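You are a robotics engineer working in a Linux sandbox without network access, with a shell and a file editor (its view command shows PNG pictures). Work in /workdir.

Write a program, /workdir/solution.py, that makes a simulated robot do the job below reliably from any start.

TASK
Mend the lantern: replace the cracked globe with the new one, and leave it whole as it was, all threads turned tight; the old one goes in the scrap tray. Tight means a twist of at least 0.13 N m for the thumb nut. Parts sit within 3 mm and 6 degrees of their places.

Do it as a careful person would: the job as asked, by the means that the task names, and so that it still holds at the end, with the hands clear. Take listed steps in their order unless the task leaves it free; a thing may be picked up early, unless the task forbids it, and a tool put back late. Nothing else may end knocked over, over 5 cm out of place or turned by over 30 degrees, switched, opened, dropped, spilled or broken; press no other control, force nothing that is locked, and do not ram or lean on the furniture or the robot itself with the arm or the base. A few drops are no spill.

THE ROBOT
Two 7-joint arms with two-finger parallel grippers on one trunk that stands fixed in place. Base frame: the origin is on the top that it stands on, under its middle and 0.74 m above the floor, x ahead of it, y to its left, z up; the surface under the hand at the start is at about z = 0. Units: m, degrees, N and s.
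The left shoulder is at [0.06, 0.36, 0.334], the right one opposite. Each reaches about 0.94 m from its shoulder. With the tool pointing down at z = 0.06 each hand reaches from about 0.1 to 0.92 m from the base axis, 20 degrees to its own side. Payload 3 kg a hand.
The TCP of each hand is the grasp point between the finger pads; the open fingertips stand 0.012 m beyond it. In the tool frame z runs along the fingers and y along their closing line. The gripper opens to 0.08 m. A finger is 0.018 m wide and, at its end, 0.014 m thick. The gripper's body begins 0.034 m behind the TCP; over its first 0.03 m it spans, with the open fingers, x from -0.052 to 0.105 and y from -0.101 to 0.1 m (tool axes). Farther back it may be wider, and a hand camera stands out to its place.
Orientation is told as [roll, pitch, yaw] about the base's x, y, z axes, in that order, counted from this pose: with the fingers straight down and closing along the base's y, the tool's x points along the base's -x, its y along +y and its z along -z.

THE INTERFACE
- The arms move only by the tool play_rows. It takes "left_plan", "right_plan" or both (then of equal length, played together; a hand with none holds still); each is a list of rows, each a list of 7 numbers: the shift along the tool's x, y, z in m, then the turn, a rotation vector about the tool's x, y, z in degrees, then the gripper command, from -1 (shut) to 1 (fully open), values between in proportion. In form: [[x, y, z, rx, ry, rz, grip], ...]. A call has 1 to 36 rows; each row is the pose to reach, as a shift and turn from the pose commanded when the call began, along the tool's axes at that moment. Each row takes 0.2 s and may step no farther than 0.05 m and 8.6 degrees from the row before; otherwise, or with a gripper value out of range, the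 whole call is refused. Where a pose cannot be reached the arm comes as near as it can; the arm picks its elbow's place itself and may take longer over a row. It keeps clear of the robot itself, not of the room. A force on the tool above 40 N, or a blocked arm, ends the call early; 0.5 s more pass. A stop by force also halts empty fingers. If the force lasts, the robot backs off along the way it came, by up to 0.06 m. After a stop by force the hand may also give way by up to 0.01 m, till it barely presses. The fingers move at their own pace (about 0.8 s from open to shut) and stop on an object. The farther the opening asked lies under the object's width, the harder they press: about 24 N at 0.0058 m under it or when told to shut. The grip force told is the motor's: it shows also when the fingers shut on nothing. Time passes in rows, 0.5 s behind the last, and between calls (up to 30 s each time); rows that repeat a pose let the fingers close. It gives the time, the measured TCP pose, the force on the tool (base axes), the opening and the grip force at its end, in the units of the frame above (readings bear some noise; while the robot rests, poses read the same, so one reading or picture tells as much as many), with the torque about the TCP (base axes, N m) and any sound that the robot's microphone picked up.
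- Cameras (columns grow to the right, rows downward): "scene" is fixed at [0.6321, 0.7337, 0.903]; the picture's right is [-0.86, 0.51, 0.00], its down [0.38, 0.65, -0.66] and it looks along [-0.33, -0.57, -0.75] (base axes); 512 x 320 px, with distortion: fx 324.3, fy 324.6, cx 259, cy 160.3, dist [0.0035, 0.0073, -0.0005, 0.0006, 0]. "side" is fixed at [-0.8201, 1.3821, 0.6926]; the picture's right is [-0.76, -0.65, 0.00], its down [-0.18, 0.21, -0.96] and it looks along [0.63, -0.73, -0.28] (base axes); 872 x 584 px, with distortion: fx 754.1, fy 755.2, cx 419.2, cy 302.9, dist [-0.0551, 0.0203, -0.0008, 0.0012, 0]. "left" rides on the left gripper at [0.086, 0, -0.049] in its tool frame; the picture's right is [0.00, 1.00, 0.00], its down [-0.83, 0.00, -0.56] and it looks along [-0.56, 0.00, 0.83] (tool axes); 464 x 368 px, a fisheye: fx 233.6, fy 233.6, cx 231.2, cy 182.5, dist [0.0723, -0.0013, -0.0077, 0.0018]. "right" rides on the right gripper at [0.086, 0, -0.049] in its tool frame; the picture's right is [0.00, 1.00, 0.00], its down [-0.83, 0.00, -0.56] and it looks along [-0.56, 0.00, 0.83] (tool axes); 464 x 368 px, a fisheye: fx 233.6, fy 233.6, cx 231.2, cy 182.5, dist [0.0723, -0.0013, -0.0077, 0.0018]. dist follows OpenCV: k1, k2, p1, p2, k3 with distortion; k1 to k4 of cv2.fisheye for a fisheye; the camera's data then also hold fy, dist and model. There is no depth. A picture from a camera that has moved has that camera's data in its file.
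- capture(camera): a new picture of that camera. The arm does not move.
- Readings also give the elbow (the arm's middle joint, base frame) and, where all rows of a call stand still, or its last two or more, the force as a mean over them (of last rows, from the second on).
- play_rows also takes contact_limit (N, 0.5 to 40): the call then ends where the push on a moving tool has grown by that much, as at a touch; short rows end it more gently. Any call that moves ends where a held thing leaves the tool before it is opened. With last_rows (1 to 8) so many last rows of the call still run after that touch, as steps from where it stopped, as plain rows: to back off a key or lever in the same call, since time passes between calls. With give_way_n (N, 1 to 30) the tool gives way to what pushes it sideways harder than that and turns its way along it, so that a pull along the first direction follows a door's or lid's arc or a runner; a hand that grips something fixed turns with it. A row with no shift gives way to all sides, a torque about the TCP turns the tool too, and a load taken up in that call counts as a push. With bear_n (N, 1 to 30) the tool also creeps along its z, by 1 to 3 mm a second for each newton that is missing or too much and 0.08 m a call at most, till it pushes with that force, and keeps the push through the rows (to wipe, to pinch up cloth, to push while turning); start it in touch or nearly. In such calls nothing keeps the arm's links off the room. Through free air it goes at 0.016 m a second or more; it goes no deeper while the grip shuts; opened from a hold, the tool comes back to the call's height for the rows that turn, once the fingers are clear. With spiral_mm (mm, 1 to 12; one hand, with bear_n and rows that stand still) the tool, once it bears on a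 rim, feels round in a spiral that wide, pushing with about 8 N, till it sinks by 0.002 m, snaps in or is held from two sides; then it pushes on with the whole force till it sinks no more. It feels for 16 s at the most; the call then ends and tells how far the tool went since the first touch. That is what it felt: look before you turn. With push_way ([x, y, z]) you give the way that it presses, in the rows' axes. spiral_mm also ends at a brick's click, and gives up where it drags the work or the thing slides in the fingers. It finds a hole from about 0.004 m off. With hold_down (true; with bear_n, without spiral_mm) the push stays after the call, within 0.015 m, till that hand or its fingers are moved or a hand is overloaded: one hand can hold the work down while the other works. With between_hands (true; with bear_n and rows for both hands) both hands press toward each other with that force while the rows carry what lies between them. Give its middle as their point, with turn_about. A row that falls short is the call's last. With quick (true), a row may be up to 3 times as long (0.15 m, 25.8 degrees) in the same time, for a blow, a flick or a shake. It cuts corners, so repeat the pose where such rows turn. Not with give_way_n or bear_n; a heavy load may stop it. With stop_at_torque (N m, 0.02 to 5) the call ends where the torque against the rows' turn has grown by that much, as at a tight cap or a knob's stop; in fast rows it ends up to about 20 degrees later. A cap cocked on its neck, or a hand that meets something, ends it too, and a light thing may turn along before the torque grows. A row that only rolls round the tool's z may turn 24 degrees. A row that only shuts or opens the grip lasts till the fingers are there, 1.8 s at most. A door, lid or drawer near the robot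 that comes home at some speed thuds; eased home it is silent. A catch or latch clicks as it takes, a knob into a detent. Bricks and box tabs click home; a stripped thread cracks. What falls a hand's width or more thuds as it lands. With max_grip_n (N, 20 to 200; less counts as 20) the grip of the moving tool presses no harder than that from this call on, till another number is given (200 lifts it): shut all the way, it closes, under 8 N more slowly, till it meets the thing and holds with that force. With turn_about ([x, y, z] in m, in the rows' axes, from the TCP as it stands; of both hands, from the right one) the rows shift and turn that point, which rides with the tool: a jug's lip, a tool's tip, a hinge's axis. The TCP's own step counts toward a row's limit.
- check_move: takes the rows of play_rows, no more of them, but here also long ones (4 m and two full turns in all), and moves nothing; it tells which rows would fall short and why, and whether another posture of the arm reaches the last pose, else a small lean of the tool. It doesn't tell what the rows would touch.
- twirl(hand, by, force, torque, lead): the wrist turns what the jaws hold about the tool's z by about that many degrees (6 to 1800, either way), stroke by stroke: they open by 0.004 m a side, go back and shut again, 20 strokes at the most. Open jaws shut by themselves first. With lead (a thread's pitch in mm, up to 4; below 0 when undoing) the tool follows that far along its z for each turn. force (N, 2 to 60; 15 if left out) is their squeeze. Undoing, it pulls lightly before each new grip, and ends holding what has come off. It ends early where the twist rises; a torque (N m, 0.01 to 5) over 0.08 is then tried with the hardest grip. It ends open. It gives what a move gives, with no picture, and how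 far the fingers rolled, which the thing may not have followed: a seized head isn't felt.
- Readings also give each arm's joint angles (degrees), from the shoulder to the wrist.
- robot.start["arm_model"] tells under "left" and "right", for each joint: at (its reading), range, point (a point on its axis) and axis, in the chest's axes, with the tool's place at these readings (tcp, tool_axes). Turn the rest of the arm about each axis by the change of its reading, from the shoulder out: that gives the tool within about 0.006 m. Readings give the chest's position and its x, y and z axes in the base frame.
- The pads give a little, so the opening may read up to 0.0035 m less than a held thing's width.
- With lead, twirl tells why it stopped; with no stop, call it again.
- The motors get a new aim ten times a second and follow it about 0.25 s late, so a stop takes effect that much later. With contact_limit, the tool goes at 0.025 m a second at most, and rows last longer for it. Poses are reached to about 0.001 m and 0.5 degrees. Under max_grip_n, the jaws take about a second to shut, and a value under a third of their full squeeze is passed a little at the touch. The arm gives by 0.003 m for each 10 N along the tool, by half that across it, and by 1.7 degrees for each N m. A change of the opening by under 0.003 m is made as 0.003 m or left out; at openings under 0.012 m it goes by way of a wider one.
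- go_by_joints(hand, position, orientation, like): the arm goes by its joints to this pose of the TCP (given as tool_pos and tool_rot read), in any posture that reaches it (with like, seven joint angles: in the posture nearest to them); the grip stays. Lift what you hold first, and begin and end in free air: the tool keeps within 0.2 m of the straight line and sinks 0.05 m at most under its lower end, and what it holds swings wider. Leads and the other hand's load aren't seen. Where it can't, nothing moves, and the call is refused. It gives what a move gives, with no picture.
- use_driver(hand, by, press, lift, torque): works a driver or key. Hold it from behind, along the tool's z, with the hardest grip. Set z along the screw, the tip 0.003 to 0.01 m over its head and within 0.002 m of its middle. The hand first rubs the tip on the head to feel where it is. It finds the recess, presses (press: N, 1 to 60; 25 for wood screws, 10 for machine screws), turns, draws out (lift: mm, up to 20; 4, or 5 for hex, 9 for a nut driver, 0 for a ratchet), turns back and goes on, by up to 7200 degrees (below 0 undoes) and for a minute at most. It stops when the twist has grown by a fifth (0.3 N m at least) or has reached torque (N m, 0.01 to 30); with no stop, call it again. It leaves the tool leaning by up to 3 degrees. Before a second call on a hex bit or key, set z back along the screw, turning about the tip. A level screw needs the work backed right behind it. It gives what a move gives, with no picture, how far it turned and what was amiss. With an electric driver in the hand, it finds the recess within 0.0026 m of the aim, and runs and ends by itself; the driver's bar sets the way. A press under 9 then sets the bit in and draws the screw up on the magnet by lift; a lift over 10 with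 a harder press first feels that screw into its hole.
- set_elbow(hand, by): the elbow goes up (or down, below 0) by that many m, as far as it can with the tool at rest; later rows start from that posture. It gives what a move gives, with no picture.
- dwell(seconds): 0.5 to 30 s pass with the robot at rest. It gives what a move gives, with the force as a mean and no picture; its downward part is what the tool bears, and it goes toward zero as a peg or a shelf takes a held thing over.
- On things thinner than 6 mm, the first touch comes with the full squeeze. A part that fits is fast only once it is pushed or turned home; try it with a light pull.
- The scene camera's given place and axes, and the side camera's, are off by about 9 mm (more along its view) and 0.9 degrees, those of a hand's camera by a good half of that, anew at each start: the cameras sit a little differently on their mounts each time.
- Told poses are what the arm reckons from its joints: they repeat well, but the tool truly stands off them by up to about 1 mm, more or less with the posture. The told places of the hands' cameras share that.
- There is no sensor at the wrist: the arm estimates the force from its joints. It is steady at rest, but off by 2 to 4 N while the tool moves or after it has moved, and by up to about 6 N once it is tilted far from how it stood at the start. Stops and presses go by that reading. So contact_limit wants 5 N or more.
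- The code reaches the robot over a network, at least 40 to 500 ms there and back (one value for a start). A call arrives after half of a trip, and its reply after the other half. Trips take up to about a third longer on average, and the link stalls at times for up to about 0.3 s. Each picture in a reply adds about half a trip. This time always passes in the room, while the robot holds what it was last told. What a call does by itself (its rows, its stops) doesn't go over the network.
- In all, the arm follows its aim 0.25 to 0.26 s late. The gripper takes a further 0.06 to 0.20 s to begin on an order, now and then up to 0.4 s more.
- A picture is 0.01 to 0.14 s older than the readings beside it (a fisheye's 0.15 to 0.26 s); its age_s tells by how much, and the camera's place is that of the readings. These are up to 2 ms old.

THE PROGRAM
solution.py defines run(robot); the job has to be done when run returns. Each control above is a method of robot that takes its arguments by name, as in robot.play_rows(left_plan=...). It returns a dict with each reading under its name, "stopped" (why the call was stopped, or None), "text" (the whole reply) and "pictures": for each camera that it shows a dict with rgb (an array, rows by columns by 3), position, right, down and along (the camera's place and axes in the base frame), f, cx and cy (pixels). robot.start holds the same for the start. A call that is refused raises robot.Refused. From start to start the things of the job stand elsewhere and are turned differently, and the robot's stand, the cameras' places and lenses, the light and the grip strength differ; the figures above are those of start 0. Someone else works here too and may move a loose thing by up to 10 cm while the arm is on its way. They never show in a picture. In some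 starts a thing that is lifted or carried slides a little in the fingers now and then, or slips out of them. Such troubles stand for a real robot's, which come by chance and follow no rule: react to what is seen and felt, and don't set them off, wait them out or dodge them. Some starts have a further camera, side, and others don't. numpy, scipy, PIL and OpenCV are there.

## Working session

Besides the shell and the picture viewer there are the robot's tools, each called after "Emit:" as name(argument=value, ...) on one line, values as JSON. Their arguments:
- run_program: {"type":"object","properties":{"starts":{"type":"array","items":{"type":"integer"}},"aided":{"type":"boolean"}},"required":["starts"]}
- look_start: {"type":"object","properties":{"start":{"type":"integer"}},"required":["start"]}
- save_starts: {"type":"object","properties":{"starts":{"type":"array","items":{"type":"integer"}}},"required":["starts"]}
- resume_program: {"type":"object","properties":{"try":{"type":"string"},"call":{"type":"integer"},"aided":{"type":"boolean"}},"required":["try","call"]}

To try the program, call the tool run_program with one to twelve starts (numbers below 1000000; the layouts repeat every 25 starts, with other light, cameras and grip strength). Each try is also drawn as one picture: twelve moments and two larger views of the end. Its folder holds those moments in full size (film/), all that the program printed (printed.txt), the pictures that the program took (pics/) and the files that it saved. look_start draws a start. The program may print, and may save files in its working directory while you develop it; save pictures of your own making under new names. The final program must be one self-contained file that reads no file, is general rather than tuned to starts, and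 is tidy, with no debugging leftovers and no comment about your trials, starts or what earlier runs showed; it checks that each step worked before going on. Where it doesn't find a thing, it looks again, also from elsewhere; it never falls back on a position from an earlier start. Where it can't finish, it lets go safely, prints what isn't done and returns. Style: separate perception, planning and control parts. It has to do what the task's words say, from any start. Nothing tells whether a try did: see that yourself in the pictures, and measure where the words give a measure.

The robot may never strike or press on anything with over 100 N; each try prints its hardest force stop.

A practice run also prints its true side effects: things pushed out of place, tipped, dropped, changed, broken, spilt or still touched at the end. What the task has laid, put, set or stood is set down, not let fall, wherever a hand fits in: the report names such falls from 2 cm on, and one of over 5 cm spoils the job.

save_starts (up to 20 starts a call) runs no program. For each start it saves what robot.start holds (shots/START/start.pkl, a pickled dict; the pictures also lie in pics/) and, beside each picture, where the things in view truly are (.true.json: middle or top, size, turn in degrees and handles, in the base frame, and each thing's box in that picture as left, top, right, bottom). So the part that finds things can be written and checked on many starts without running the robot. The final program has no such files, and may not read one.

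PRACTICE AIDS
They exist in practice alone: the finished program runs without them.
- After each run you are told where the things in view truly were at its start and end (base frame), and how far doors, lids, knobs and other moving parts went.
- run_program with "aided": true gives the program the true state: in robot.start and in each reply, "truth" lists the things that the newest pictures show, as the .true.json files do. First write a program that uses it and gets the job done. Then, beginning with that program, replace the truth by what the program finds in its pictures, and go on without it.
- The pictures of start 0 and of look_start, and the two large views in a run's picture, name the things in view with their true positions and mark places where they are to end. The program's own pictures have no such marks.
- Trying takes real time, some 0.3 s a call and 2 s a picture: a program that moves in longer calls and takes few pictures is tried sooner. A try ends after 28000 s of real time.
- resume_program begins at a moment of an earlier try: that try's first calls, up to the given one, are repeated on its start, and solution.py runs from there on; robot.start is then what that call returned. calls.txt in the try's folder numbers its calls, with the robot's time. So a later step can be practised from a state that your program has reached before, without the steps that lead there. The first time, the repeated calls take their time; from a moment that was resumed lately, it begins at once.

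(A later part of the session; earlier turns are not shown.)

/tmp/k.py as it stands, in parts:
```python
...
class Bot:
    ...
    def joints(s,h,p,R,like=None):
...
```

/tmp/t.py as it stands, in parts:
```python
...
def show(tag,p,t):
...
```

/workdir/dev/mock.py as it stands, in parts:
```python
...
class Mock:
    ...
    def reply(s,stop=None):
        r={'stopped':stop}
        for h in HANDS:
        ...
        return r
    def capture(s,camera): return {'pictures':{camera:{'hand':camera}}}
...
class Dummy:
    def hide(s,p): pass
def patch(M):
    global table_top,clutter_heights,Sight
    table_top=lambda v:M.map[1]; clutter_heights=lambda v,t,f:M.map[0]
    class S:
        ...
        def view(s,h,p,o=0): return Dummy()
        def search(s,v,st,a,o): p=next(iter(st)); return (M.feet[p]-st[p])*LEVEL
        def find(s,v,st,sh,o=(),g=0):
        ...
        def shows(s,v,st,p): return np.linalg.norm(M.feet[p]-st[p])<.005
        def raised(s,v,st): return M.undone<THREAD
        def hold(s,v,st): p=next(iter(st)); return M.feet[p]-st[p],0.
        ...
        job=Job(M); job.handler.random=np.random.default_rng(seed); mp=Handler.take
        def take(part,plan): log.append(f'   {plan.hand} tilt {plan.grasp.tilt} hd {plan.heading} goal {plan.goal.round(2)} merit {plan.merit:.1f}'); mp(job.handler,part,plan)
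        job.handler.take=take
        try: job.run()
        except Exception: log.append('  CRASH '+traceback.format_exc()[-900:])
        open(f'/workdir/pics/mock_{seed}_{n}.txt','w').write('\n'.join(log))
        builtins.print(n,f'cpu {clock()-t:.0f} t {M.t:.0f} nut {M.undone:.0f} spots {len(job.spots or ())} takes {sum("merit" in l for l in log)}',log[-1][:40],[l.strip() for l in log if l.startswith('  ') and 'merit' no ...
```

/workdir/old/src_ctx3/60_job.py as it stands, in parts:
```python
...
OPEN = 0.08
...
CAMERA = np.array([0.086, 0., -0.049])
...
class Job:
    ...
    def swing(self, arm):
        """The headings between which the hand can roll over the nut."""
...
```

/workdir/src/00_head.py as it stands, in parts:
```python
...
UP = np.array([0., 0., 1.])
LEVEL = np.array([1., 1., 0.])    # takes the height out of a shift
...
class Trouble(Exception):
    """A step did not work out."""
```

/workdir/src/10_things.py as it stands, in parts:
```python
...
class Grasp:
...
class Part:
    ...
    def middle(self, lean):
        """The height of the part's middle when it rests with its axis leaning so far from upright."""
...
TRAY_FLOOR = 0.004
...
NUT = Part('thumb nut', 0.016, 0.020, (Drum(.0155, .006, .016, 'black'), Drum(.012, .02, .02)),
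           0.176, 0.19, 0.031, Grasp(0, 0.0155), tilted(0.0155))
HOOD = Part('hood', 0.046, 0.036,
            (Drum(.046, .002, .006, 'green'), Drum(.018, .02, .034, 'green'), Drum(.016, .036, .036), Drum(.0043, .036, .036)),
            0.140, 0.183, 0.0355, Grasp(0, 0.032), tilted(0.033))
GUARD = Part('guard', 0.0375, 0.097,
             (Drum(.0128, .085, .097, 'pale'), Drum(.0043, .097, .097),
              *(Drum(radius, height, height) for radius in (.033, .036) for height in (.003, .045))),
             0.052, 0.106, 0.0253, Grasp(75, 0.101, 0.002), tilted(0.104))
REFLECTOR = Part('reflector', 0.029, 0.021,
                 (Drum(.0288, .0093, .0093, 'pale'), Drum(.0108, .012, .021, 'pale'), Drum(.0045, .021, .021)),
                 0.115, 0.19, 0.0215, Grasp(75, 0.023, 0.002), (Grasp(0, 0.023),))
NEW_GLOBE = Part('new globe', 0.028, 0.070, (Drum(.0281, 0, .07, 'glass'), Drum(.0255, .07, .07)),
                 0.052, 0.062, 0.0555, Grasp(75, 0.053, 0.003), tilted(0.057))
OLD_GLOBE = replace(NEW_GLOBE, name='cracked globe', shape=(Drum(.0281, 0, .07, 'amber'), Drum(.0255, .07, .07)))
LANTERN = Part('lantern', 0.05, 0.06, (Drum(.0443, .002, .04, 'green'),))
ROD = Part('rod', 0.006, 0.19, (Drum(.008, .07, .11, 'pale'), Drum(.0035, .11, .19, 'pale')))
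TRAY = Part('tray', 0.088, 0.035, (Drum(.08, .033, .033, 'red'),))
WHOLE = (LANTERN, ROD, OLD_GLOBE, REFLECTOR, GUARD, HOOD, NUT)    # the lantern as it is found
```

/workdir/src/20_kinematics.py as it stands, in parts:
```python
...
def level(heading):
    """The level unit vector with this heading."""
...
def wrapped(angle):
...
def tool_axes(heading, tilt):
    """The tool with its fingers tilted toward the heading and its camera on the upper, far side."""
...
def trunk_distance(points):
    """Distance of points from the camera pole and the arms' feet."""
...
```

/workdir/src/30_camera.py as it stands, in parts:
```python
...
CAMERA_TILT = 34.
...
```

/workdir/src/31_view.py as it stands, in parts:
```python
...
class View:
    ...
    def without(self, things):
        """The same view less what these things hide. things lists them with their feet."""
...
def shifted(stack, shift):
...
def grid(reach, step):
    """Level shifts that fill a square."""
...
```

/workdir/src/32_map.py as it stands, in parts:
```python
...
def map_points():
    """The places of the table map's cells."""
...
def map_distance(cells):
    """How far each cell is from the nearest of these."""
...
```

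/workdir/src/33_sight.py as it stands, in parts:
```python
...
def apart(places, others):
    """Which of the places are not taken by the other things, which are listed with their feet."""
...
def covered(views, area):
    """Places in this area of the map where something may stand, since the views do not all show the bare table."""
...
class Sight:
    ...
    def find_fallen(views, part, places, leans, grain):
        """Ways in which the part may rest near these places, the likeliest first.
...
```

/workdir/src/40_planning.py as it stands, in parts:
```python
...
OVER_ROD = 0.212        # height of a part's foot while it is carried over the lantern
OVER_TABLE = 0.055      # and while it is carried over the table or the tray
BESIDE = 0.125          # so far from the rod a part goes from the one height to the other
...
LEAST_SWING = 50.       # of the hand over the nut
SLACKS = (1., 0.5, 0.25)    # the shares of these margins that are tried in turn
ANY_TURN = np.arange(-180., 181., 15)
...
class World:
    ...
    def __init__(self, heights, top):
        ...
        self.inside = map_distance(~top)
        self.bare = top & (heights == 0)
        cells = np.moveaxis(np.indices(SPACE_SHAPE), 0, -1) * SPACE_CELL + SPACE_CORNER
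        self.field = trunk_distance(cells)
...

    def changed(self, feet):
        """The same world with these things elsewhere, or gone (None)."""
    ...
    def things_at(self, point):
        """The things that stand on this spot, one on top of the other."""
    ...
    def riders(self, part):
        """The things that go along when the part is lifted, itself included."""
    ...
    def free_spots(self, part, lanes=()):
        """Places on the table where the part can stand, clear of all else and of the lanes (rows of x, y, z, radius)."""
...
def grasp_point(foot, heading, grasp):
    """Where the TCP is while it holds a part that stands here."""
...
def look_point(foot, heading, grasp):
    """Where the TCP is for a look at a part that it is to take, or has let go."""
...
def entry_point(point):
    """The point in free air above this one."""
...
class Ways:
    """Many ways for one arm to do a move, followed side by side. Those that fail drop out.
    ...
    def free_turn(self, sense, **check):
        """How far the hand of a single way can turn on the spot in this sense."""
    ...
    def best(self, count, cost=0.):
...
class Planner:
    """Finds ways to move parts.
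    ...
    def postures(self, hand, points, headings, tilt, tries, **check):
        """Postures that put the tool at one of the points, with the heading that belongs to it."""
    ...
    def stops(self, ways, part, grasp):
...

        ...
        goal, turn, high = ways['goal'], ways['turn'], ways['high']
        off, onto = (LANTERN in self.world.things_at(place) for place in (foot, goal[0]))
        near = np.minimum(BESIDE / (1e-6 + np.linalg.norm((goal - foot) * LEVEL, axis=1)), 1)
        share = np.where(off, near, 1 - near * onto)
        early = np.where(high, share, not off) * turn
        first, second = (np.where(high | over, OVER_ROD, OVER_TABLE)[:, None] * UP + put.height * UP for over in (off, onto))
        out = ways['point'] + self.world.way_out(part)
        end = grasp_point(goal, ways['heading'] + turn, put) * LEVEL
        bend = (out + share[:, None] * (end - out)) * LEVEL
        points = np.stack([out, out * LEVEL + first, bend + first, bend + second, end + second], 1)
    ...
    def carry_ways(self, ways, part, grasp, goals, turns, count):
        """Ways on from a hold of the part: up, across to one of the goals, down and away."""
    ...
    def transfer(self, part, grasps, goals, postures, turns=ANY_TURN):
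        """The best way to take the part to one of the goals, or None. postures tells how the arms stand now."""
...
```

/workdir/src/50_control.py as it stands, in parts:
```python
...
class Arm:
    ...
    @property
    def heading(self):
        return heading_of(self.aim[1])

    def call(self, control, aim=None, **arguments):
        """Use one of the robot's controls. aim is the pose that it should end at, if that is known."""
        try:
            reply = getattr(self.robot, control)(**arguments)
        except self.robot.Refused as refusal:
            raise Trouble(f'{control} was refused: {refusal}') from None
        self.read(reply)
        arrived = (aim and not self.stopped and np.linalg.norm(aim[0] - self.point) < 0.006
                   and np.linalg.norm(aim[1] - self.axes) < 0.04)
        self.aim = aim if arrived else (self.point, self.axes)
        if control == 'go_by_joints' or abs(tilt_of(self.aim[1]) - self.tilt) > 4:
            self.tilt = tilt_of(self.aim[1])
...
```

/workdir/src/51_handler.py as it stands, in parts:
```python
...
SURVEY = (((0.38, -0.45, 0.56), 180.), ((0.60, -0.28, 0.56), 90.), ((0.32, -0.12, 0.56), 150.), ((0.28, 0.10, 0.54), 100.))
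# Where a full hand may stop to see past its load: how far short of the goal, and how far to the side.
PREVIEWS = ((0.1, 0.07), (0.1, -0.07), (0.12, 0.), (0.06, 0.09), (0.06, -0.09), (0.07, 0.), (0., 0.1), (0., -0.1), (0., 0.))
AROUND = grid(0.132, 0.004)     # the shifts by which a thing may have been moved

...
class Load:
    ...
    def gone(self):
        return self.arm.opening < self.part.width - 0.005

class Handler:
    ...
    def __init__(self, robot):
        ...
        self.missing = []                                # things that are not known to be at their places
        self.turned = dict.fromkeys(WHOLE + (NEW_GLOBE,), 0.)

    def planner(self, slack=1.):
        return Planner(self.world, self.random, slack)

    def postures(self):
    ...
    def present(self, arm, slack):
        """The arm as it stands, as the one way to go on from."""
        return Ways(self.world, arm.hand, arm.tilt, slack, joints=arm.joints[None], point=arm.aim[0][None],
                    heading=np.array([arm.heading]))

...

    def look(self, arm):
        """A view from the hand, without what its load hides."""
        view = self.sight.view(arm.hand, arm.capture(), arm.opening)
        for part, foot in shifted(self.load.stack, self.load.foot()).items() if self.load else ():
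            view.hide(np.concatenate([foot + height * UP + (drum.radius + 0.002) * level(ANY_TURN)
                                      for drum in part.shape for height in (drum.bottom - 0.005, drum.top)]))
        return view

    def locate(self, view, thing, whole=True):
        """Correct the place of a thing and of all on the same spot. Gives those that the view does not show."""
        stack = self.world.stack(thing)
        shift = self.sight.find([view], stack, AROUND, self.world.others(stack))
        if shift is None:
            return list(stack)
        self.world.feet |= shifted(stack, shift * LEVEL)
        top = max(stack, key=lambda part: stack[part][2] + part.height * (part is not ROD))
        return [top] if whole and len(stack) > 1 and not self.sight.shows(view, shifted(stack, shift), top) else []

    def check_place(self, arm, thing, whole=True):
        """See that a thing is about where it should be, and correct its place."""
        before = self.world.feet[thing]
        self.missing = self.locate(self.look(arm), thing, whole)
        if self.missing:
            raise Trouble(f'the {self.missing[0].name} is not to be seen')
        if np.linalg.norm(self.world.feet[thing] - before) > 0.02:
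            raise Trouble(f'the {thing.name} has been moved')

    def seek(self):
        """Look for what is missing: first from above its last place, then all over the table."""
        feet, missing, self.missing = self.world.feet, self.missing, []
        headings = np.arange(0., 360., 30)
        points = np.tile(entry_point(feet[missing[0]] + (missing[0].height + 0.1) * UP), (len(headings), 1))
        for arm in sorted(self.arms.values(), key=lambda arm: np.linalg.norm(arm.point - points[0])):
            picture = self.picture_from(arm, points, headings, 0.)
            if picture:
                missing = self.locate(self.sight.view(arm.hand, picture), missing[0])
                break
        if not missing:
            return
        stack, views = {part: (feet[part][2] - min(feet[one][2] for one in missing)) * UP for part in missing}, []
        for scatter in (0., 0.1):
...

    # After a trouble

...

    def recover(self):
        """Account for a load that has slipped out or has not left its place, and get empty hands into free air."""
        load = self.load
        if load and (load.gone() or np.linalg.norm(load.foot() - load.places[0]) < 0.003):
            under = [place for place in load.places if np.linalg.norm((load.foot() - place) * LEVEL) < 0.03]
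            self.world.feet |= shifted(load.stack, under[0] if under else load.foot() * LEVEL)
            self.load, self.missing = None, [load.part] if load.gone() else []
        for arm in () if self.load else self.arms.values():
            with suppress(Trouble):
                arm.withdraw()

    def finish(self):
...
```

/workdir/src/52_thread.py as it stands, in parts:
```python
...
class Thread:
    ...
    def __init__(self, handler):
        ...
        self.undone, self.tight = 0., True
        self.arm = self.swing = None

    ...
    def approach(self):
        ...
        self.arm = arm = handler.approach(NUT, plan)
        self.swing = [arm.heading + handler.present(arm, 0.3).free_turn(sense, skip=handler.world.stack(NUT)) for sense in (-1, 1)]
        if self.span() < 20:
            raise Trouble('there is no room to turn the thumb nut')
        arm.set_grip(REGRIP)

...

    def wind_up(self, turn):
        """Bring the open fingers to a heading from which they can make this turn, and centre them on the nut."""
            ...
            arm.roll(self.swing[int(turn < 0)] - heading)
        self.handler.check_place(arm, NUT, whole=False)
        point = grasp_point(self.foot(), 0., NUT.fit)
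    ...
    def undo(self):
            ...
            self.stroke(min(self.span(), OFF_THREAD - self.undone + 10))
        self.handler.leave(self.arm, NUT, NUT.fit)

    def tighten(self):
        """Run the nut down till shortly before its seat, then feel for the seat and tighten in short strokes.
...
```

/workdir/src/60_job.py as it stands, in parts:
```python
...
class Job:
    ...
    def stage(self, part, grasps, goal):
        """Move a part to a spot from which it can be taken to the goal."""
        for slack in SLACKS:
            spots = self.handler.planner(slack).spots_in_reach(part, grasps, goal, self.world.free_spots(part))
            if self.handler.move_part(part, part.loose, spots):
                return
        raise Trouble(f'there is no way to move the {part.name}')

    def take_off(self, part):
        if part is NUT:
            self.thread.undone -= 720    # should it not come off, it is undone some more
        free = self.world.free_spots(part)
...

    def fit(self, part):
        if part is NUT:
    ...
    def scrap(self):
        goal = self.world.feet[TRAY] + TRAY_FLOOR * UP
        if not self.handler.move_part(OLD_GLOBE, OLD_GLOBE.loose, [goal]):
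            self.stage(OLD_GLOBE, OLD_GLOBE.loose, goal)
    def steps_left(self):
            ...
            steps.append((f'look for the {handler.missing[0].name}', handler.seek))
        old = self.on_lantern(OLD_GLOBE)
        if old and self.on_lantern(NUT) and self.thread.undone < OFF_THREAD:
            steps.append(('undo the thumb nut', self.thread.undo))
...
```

```bash
cd /workdir; python3 - <<'E'
def sub(f,a,b):
    s=open(f).read(); assert s.count(a)==1,(f,a,s.count(a)); open(f,'w').write(s.replace(a,b))
def between(f,a,b,new):
    s=open(f).read(); i=s.index(a); j=s.index(b,i) if b else len(s); open(f,'w').write(s[:i]+new+s[j:])
f='src/40_planning.py'
between(f,"        off, onto = (LANTERN","        out = ways['point']","""        off, onto = (LANTERN in self.world.things_at(place) for place in (foot, goal[0]))
        low = max(OVER_TABLE, 0.025 + foot[2] * (not off), 0.025 + goal[0, 2] * (not onto))
        first, second = ((np.where(over, OVER_ROD, low) + put.height)[:, None] * UP
                         for over in (off | high & (not onto), np.full(len(high), onto)))
        near = np.minimum(BESIDE / (1e-6 + np.linalg.norm((goal - foot) * LEVEL, axis=1)), 1)
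        share = np.where(high, not onto, near if off else 1 - near * onto)
        early = np.where(high, not onto, not off) * turn
""")
sub(f,"        self.bare = top & (heights == 0)\n","        self.open = top & (map_distance(heights == 0) < 0.035) & (trunk_distance(map_points()) > 0)\n")

f='src/10_things.py'
s=open(f).read().rstrip('\n')+'''


def tipping(part, lean, height, tilt, to, sense=1, back=0.003):
    """A grasp that takes a fallen part from one lean to another.

    The fingers pinch the axis at this height, with the TCP so far back. The part leans toward the
    hand's heading, or with sense -1 away from it. tilt is that of the fingers as they take it.
    """
    def grasp(angle):
        up, tool = height - part.height / 2, tilt + sense * (lean - angle)
        a, t = np.radians([sense * angle, tool])
        return Grasp(tool, part.middle(angle) + up * np.cos(a) + back * np.cos(t), back * np.sin(t) - up * np.sin(a))

    return replace(grasp(lean), spin=90 - 90 * sense, put=grasp(to))


# For each part the leans at which it can lie, with the grasps that bring it nearer to upright.
GLOBE_TIPPINGS = tuple(replace(tipping(NEW_GLOBE, 90, height, tilt, 0), spin=spin)
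                       for height, tilt in ((0.052, -15), (0.058, -5), (0.058, -25)) for spin in (0, 180))
TIPPINGS = {NEW_GLOBE: {90: GLOBE_TIPPINGS}, OLD_GLOBE: {90: GLOBE_TIPPINGS},
            GUARD: {105: (tipping(GUARD, 105, 0.099, -20, 0),)},
            HOOD: {133: (tipping(HOOD, 133, 0.03, 42, 45, -1, 0.006),), 180: ()},
            REFLECTOR: {180: (tipping(REFLECTOR, 180, 0.008, -24, 80, back=0.006),)},
            NUT: {180: (tipping(NUT, 180, 0.011, -24, 106, back=0.007),), 90: (tipping(NUT, 90, 0.011, -24, 20),)}}


'''
open(f,'w').write(s)

f='src/51_handler.py'
between(f,"# Where a full hand may stop","AROUND =","")
sub(f,"        return self.arm.opening < self.part.width - 0.005","        return self.arm.opening < self.part.width - 0.005 or 'left the tool' in str(self.arm.stopped)")
sub(f,"""        self.turned = dict.fromkeys(WHOLE + (NEW_GLOBE,), 0.)
""","""        self.turned = dict.fromkeys(WHOLE + (NEW_GLOBE,), 0.)
        self.attempt, self.failed = None, []             # parts with their plans
""")
sub(f,"return Planner(self.world, self.random, slack)\n","return Planner(self.world, self.random, slack, self.failed)\n")
sub(f,"""Ways(self.world, arm.hand, arm.tilt, slack, joints=arm.joints[None], point=arm.aim[0][None],
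                    heading=np.array([arm.heading]))""","""Ways(self.world, arm.hand, slack, joints=arm.joints[None], point=arm.aim[0][None],
                    heading=np.array([arm.heading]), tilt=np.array([arm.tilt]))""")
between(f,"    def look(self, arm):","    # After a trouble",'''    def look(self, arm):
        return self.sight.view(arm.hand, arm.capture(), arm.opening)

    def look_down(self, place):
        """A list with a view from above the place, or from near there. It is empty if no hand gets there."""
        headings = np.arange(0., 360., 30)
        for aside, height in ((0., 0.34), (0.1, 0.36), (0.15, 0.45)):
            eyes = place * LEVEL + height * UP - aside * level(headings)
            for arm in sorted(self.arms.values(), key=lambda arm: np.linalg.norm(arm.point - place)):
                picture = self.picture_from(arm, eyes - tool_axes(headings, CAMERA_TILT) @ CAMERA, headings, CAMERA_TILT)
                if picture:
                    return [self.sight.view(arm.hand, picture)]
        return []

    def locate(self, view, thing, whole=True):
        """Correct the place of a thing and of all on the same spot. Gives those that the view does not show."""
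        if thing in self.world.lying:
            return [] if self.confirm([view], thing, self.world.feet[thing]) else [thing]
        spot = self.world.stack(thing)
        stack = {part: foot for part, foot in spot.items() if part not in self.world.lying}
        shift = self.sight.find([view], stack, AROUND, self.world.others(spot))
        if shift is None:
            return [part for part in stack if not part.fit][:1] or list(stack)
        self.world.feet |= shifted(spot, shift * LEVEL)
        top = max(stack, key=lambda part: stack[part][2] + part.height * (part is not ROD))
        return [top] if whole and top.fit and len(stack) > 1 and not self.sight.shows(view, shifted(stack, shift), top) else []

    def check_place(self, arm, thing, whole=True):
        """See that a thing is about where it should be, and correct its place."""
        before = self.world.feet[thing]
        self.missing = self.locate(self.look(arm), thing, whole)
        if self.missing:
            raise Trouble(f'the {self.missing[0].name} is not to be seen')
        if np.linalg.norm(self.world.feet[thing] - before) > 0.02:
            raise Trouble(f'the {thing.name} has been moved')

    # Finding what is missing

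    def poses(self, views, part, places, grain):
        """How the part may rest at these places of the table, or on what is near them, the likeliest first."""
        feet, others = self.world.feet, self.world.others(self.missing + [part])
        found = self.sight.find_fallen([view.without(others) for view in views], part, places[apart(places, others)],
                                       (0, *TIPPINGS[part]), grain)
        base = {REFLECTOR: OLD_GLOBE, HOOD: None, NUT: None}.get(part, LANTERN)
        if base and base not in self.world.lying and np.linalg.norm(places - feet[base] * LEVEL, axis=1).min(initial=1) < 0.03:
            seat = feet[base] + (part.seat - base.seat) * UP
            places = np.concatenate([seat + grid(0.021, 0.003) + rise * UP for rise in (0, 0.008)])
            found += self.sight.find_fallen(views, part, places, (0, 10), grain)
        return [pose for _, pose in sorted(found, key=lambda entry: -entry[0])]

    def confirm(self, views, part, place):
        """Note how the part rests, if these close views show it near the place."""
        world, poses = self.world, self.poses(views, part, place * LEVEL + grid(0.03, 0.003), 'fine')
        if not poses:
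            return False
        place, (heading, lean) = poses[0][:3], poses[0][3:]
        world.lying.pop(part, None)
        if place[2] > 0.03:
            world.feet[part] = place + (part.fit.height - part.height / 2) * np.sin(np.radians(lean)) * level(heading)
        else:
            world.feet[part] = place * LEVEL + TRAY_FLOOR * UP * (TRAY in world.things_at(place))
        if lean > 45 or LANTERN in world.things_at(place):
            world.lying[part] = heading, min(TIPPINGS[part], key=lambda rest: abs(rest - lean))
        return True

    def trace(self, views, thing):
        """Search the views for a thing, and take a closer look where it seems to be. Tells whether it is there."""
        world, seen = self.world, []
        if not thing.fit:
            stack = shifted(world.stack(thing), -world.feet[thing])
            shift = self.sight.search(views, stack, world.open, world.others(stack))
            world.feet |= {} if shift is None else shifted(stack, shift)
            return shift is not None
        for pose in self.poses(views, thing, covered(views, world.open), 'coarse'):
            if len(seen) < 3 and all(np.linalg.norm(pose[:2] - place[:2]) > 0.03 for place in seen):
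                seen.append(pose[:3])
                if self.confirm(self.look_down(pose[:3]), thing, pose[:3]):
                    return True
        return False

    def seek(self):
        """Look for the first thing that is missing: from above its last place, then all over the table."""
        thing = self.missing[0]
        views = self.look_down(self.world.feet[thing])
        if views and thing not in self.world.lying and (len(self.world.stack(thing)) > 1 or not thing.fit):
            if not self.locate(views[0], thing):
                self.missing = [part for part in self.missing if part not in self.world.stack(thing)]
                return
        for scatter in (0., 0.1, None):
            if views and self.trace(views, thing):
                self.missing.remove(thing)
                return
            views = self.look_round(scatter) if scatter is not None else []
        raise Trouble(f'the {thing.name} is nowhere to be seen')

    # Taking

    def close_in(self, arm, entry, thing, grasp, rise=0.):
        """Go to a posture over a thing, down to where the hand looks at it, and correct its place.

        The grasp is that of a part whose foot is so far above the thing's.
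        """
        self.travel(arm, entry)
        if arm.point[2] > look_point(self.world.feet[thing] + rise * UP, arm.heading, grasp)[2] + 0.03:
            self.check_place(arm, thing, whole=False)
            self.glide(arm, look_point(self.world.feet[thing] + rise * UP, arm.heading, grasp), skip=self.world.stack(thing))
        self.check_place(arm, thing)

    def approach(self, part, plan):
        """Bring the open fingers round the part. Gives the arm."""
        arm, grasp, feet = self.arms[plan.hand], plan.grasp, self.world.feet
        there, lie, turn = self.world.stack(part), self.world.lying.get(part), 0.
        self.attempt = part, plan
        self.close_in(arm, plan.entry, part, grasp)
        if grasp.spin is not None:
            heading, lean = self.world.lying.get(part, (0, 0))
            turn = (heading - lie[0] + 90) % 180 - 90 if lean == 90 else wrapped(heading - lie[0]) * (lean < 180)
            if lean != lie[1] or abs(turn) > 20:
                raise Trouble(f'the {part.name} lies otherwise than it seemed')
        point, above = (place(feet[part], arm.heading + turn, grasp) for place in (grasp_point, look_point))
        self.check_way(arm, point, turn, skip=there)
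        arm.move(point + 0.7 * (above - point), turn)
        if not (arm.feel(point, 0.005, 12) or np.linalg.norm(arm.point - point) < 0.003):
            raise Trouble(f'the fingers met something on their way to the {part.name}')
        arm.settle(point)
        return arm

    def take(self, part, plan):
        arm, world = self.approach(part, plan), self.world
        arm.shut_on(part)
        foot = world.feet[part]
        self.load = Load(arm, part, plan.grasp, {thing: world.feet.pop(thing) - foot for thing in world.riders(part)}, [foot])
        for thing in self.load.stack:
            world.lying.pop(thing, None)

    def way_on(self, goals, turns):
        """The best way to take the load to one of the goals, or None."""
        load = self.load
        world = self.world.changed(shifted(load.stack, load.foot()))
        for slack in (*SLACKS, 0.1) if len(goals) else ():
            ways = Planner(world, self.random, slack).carry_ways(self.present(load.arm, slack), load.part, load.grasp,
                                                                 np.array(goals), np.array(turns), 500)
            if len(ways):
                return ways.best(1, ways['effort']).first()
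        return None

    def check_load(self):
        if self.load.gone():
            raise Trouble(f'the {self.load.part.name} has slipped out of the fingers')

    def draw_off(self, point):
        """Lift the load off the rod, and see at first that the lantern stays behind."""
        arm, part = self.load.arm, self.load.part
        start = arm.aim[0]
        free = arm.feel(start + 0.014 * UP, 0.005, 12)
        self.check_load()
        if not free or part is NUT and self.sight.raised(self.look(arm).without([(NUT, self.load.foot())]), self.world.stack(LANTERN)):
            arm.move(start, step=0.002)
            raise Trouble(f'the {part.name} does not come off')
        self.check_load()
        arm.move(point)

    # Placing

    def right_load(self):
        """See how the load sits in the fingers. If it has slid, allow for that. Tells whether it had."""
        load, arm = self.load, self.load.arm
        foot = load.foot()
        shift, lean = self.sight.hold(self.look(arm), shifted(load.stack, foot))
        if np.linalg.norm(shift) < 0.003 and abs(lean) < 3:
            return False
        self.glide(arm, arm.aim[0] + 0.008 * UP, step=0.01, skip=self.world.things_at(foot))
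        arm.tilt -= lean
        load.grasp = Grasp(arm.tilt, load.grasp.height - shift[2], load.grasp.short + shift @ level(arm.heading))
        return True

    def sink(self, goal, meeting):
        """Lower the load till it is borne, slowly where it meets the lantern or its goal. Gives the gap that is left."""
        arm, rise = self.load.arm, self.load.grasp.height
        stages = ((meeting, 0.005), (meeting - 0.012, 0.002), (goal[2] + 0.004, 0.005))
        stages = [(height, step, 12) for height, step in stages if height > goal[2] + 0.003] + [(goal[2] - 0.006, 0.0008, 8)]
        for height, step, limit in stages:
            if height + rise < arm.aim[0][2] - 0.0005:
                arrived = arm.feel(np.append(arm.aim[0][:2], height + rise), step, limit)
                self.check_load()
                if not arrived:
                    return self.load.foot()[2] - goal[2]
        raise Trouble(f'nothing bears the {self.load.part.name}')

    def lower(self, goal, beneath):
        """Set the load on its goal. Where it stops short, see whether it has slid, or else feel for the hole."""
        load, arm, gaps = self.load, self.load.arm, [1.]
        fits = any(thing is not TRAY for thing in beneath)
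        meeting = load.part.meets + 0.004 if LANTERN in beneath else goal[2] + 0.012 * fits
        moved = fits
        for _ in range(6):
            if moved:
                point = grasp_point(np.append(goal[:2], load.foot()[2]), arm.heading, load.grasp)
                self.glide(arm, point, step=0.005, skip=beneath)
                arm.settle(point)
            gaps.append(self.sink(goal, meeting))
            if gaps[-1] < 0.004 or not fits and gaps[-2] - 0.002 < gaps[-1] < 0.025:
                return
            moved = fits and self.right_load()
            if fits and not moved and load.foot()[2] < meeting:
                arm.seek_hole()
        raise Trouble(f'the {load.part.name} does not go down')

    def leave(self, arm, part, grasp):
        """Let go of a part, see that it stands where it should, and go up."""
        there = self.world.stack(part)
        arm.set_grip(OPEN)
        self.glide(arm, look_point(self.world.feet[part], arm.heading, grasp), skip=there)
        if part not in self.missing:
            self.check_place(arm, part)
        self.glide(arm, entry_point(arm.aim[0]), skip=there)

    def carry(self, way):
        """Take the load to its goal, set it there and let go. A part that was tipped has to be looked for anew."""
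        load, goal, stops = self.load, way['goal'], way['stops']
        tipped, beneath = load.grasp.put, self.world.things_at(goal)
        load.places.append(goal)
        if LANTERN in self.world.things_at(load.foot()):
            self.draw_off(stops[1, :3])
            stops = stops[2:]
        load.grasp = load.grasp.put or load.grasp
        self.turned[load.part] += way['turn']
        load.arm.move_through(stops)
        self.lower(goal, beneath)
        self.world.feet |= shifted(load.stack, goal)
        self.load, self.missing = None, [load.part] if tipped else []
        self.leave(load.arm, load.part, load.grasp)

    def move_part(self, part, grasps, goals, turns=ANY_TURN, slacks=SLACKS):
        """Take a part to one of the goals. Tells whether there was a way.

        Each hand has its own small error, so the one that is to fit a part first looks for itself at what it goes on.
        """
        plan = next(filter(None, (self.planner(slack).transfer(part, grasps, goals, self.postures(), turns) for slack in slacks)), None)
        if plan is None:
            return False
        arm, feet, goal = self.arms[plan.hand], self.world.feet, plan.goal
        for base in [thing for thing in self.world.things_at(goal) if thing not in (TRAY, part)][:1]:
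            self.attempt = part, plan
            self.close_in(arm, plan.exit, base, plan.grasp, goal[2] - feet[base][2])
            self.glide(arm, entry_point(arm.aim[0]), skip=self.world.stack(base))
            goal, goals = np.append(feet[base][:2], goal[2]), []
        self.take(part, plan)
        way = self.way_on([goal], turns) or self.way_on([goal, *goals], ANY_TURN)
        if way is None:
            raise Trouble(f'there is no way on for the {part.name}')
        self.carry(way)
        return True

''')
between(f,"    def recover(self):","        for arm in () if self.load",'''    def recover(self):
        """Account for a load that has slipped out or has not left its place, and get empty hands into free air."""
        load = self.load
        if self.attempt and not (load and load.gone()):
            self.failed.append(self.attempt)
        if load and (load.gone() or np.linalg.norm(load.foot() - load.places[0]) < 0.003):
            under = [place for place in load.places if np.linalg.norm((load.foot() - place) * LEVEL) < 0.035]
            self.world.feet |= shifted(load.stack, under[0] if under else load.foot() * LEVEL)
            self.load, self.missing = None, list(load.stack)
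        self.attempt = None
''')

f='src/52_thread.py'
between(f,"        self.swing = [arm.heading","        arm.set_grip(REGRIP)","""        for slack in SLACKS:
            ways, there = handler.present(arm, slack), handler.world.stack(NUT)
            self.swing = [arm.heading + ways.free_turn(sense, skip=there) for sense in (-1, 1)]
            if self.span() >= LEAST_SWING * slack:
                break
        else:
            raise Trouble('there is no room to turn the thumb nut')
        self.first = arm.heading
""")
sub(f,"self.arm = self.swing = None","self.arm = self.swing = self.first = None")
between(f,"    def wind_up(self","        self.handler.check_place",'''    def heading(self):
        """The hand's heading, counted as in the swing."""
        return self.first + wrapped(self.arm.heading - self.first)

    def leave(self):
        self.arm.roll(self.first - self.heading())
        self.handler.leave(self.arm, NUT, NUT.fit)

    def wind_up(self, turn):
        """Bring the open fingers to a heading from which they can make this turn, and centre them on the nut."""
        arm = self.arm
        if not self.swing[0] - 2 <= self.heading() + turn <= self.swing[1] + 2:
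            arm.roll(self.swing[int(turn < 0)] - self.heading())
''')
s=open(f).read(); s=s.replace("        self.handler.leave(self.arm, NUT, NUT.fit)\n\n    def tighten","        self.leave()\n\n    def tighten")
i=s.rindex("        self.handler.leave(self.arm, NUT, NUT.fit)"); s=s[:i]+"        self.leave()"+s[i+len("        self.handler.leave(self.arm, NUT, NUT.fit)"):]; open(f,'w').write(s)

f='src/60_job.py'
between(f,"    def take_off(self","    def fit(self",'''    def park(self, part, grasps):
        """Move a part to the spot that is kept for it, or else to any free one. Tells whether there was a way."""
        free = self.world.free_spots(part)
        kept = [spot for spot in free if part in self.spots and np.linalg.norm(spot - self.spots[part]) < 0.022]
        return self.handler.move_part(part, grasps, kept, slacks=SLACKS[:2]) or self.handler.move_part(part, grasps, free)

    def take_off(self, part):
        if part is NUT:
            self.thread.undone -= 720    # should it not come off, it is undone some more
        if not self.park(part, [part.fit]):
            if self.on_lantern(NEW_GLOBE):
                raise Trouble(f'there is no way to take off the {part.name}')
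            self.stage(NEW_GLOBE, [NEW_GLOBE.fit], self.seat(NEW_GLOBE))

    def stand_up(self, part):
        if self.on_lantern(part):
            self.take_off(part)
        elif not self.park(part, TIPPINGS[part][self.world.lying[part][1]]):
            raise Trouble(f'there is no way to stand the {part.name} up')

''')
sub(f,"""        goal = self.world.feet[TRAY] + TRAY_FLOOR * UP
""","""        self.handler.missing = [TRAY]
        self.handler.seek()
        goal = self.world.feet[TRAY] + TRAY_FLOOR * UP
""")
sub(f,"""        old = self.on_lantern(OLD_GLOBE)
""","""        steps += [(f'stand the {part.name} up', partial(self.stand_up, part)) for part in self.world.lying
                  if not (part is OLD_GLOBE and TRAY in self.world.stack(part) and self.on_lantern(REFLECTOR))]
        old = self.on_lantern(OLD_GLOBE)
""")

f='dev/mock.py'
sub(f,"r={'stopped':stop}","r={'stopped':stop,'text':''}")
sub(f,"    def hide(s,p): pass","    def without(s,p): return s")
sub(f,"        def raised(s","        def find_fallen(s,v,p,pl,le,g): return [(1,np.r_[M.feet[p],0,0])] if len(pl) and np.linalg.norm(pl-M.feet[p],axis=1).min()<.01 else []\n        def raised(s")
sub(f,"global table_top,clutter_heights,Sight","global table_top,clutter_heights,Sight,covered\n    covered=lambda v,a:np.array(list(M.feet.values()))*LEVEL")
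sub(f,"mp(job.handler,part,plan)","mp(job.handler,part,plan)\n        def carry(way): log.append(f'   merit high {way[\"high\"]} turn {way[\"turn\"]} effort {way[\"effort\"]:.1f}'); Handler.carry(job.handler,way)\n        job.handler.carry=carry")
sub(f,"""takes {sum("merit" in l for l in log)}'""","""takes {sum(" tilt " in l for l in log)} high {sum("high True" in l for l in log)}'""")
E
cd dev; (OMP_NUM_THREADS=1 timeout 560 python3 mock.py 1 0 0 1 2 3 4 5 > ../pics/a.txt 2>&1 &  OMP_NUM_THREADS=1 timeout 560 python3 mock.py 1 0 7 8 18 22 10 12 > ../pics/b.txt 2>&1; wait); cut -c1-400 ../pics/a.txt ../pics/b.txt
```

```text
0 cpu 52 t 662 nut -34 spots 5 takes 10 high 0 The lantern is mended. []
1 cpu 59 t 656 nut -34 spots 5 takes 11 high 1 The lantern is mended. []
2 cpu 44 t 643 nut -34 spots 5 takes 10 high 1 The lantern is mended. []
3 cpu 54 t 677 nut -34 spots 5 takes 10 high 3 The lantern is mended. []
4 cpu 48 t 634 nut -34 spots 5 takes 10 high 1 The lantern is mended. ['the way of the left hand is not free']
5 cpu 47 t 749 nut -34 spots 5 takes 10 high 1 The lantern is mended. []
7 cpu 86 t 56 nut -25 spots 0 takes 0 high 0 Not done: undo the thumb nut; take off t ['there is no way to turn the thumb nut', 'there is no way to turn the thumb nut', 'there is no way to turn the thumb nut', 'there is no way to turn the thumb nut', 'there is no way to turn the thumb nut', 'there is no way to turn the thumb nut', 'there is no way to turn the thumb nut']
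8 cpu 103 t 57 nut -25 spots 0 takes 0 high 0 Not done: undo the thumb nut; take off t ['there is no way to turn the thumb nut', 'there is no way to turn the thumb nut', 'there is no way to turn the thumb nut', 'there is no way to turn the thumb nut', 'there is no way to turn the thumb nut', 'there is no way to turn the thumb nut', 'there is no way to turn the thumb nut']
18 cpu 90 t 794 nut -34 spots 0 takes 12 high 1 The lantern is mended. ['the way of the right hand is not free', 'the way of the right hand is not free']
22 cpu 54 t 712 nut -34 spots 5 takes 11 high 3 The lantern is mended. []
10 cpu 42 t 608 nut -34 spots 5 takes 10 high 0 The lantern is mended. []
12 cpu 48 t 646 nut -34 spots 5 takes 10 high 0 The lantern is mended. []
```

```bash
cd /workdir; ls; wc -l src/*.py dev/*.py; cat build.sh
```

```text
build.sh
dev
old
pics
runs
shots
solution.py
src
start0
    26 src/00_head.py
    92 src/10_things.py
   129 src/20_kinematics.py
    66 src/30_camera.py
   164 src/31_view.py
    75 src/32_map.py
   106 src/33_sight.py
   407 src/40_planning.py
   134 src/50_control.py
   411 src/51_handler.py
   106 src/52_thread.py
   121 src/60_job.py
    54 dev/aided.py
    70 dev/base.py
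    27 dev/cal1.py
    17 dev/cal2.py
    64 dev/col.py
    40 dev/data.py
    29 dev/devlib.py
    17 dev/e1.py
    17 dev/e10.py
    18 dev/e11.py
    13 dev/e12.py
     7 dev/e13.py
    18 dev/e14.py
    19 dev/e2.py
    15 dev/e3.py
    31 dev/e4.py
    18 dev/e5.py
    18 dev/e6.py
    17 dev/e7.py
    25 dev/e8.py
    19 dev/e9.py
    15 dev/feas.py
    11 dev/fing0.py
     9 dev/fing1.py
    10 dev/fing2.py
    27 dev/fing3.py
    41 dev/fing4.py
    14 dev/fing5.py
    10 dev/g1.py
    22 dev/g2.py
    37 dev/kin.py
    19 dev/lay.py
    10 dev/lay2.py
    15 dev/m2.py
   101 dev/mock.py
     9 dev/mod1.py
    14 dev/mont.py
    36 dev/ov.py
    31 dev/prof.py
     5 dev/pv.py
    25 dev/s1.py
    30 dev/shapes0.py
    33 dev/t_col.py
    34 dev/t_find.py
    17 dev/t_find2.py
    29 dev/t_held.py
    19 dev/t_map.py
    11 dev/t_map0.py
     8 dev/t_mount.py
    11 dev/t_paper.py
    26 dev/t_shape.py
     8 dev/tw.py
    34 dev/tw2.py
    60 dev/vis0.py
    71 dev/watch.py
    10 dev/zoom.py
  3252 total
#!/bin/bash
# build.sh [dev files...] -> solution.py
cd /workdir; cat src/*.py "$@" > solution.py
```

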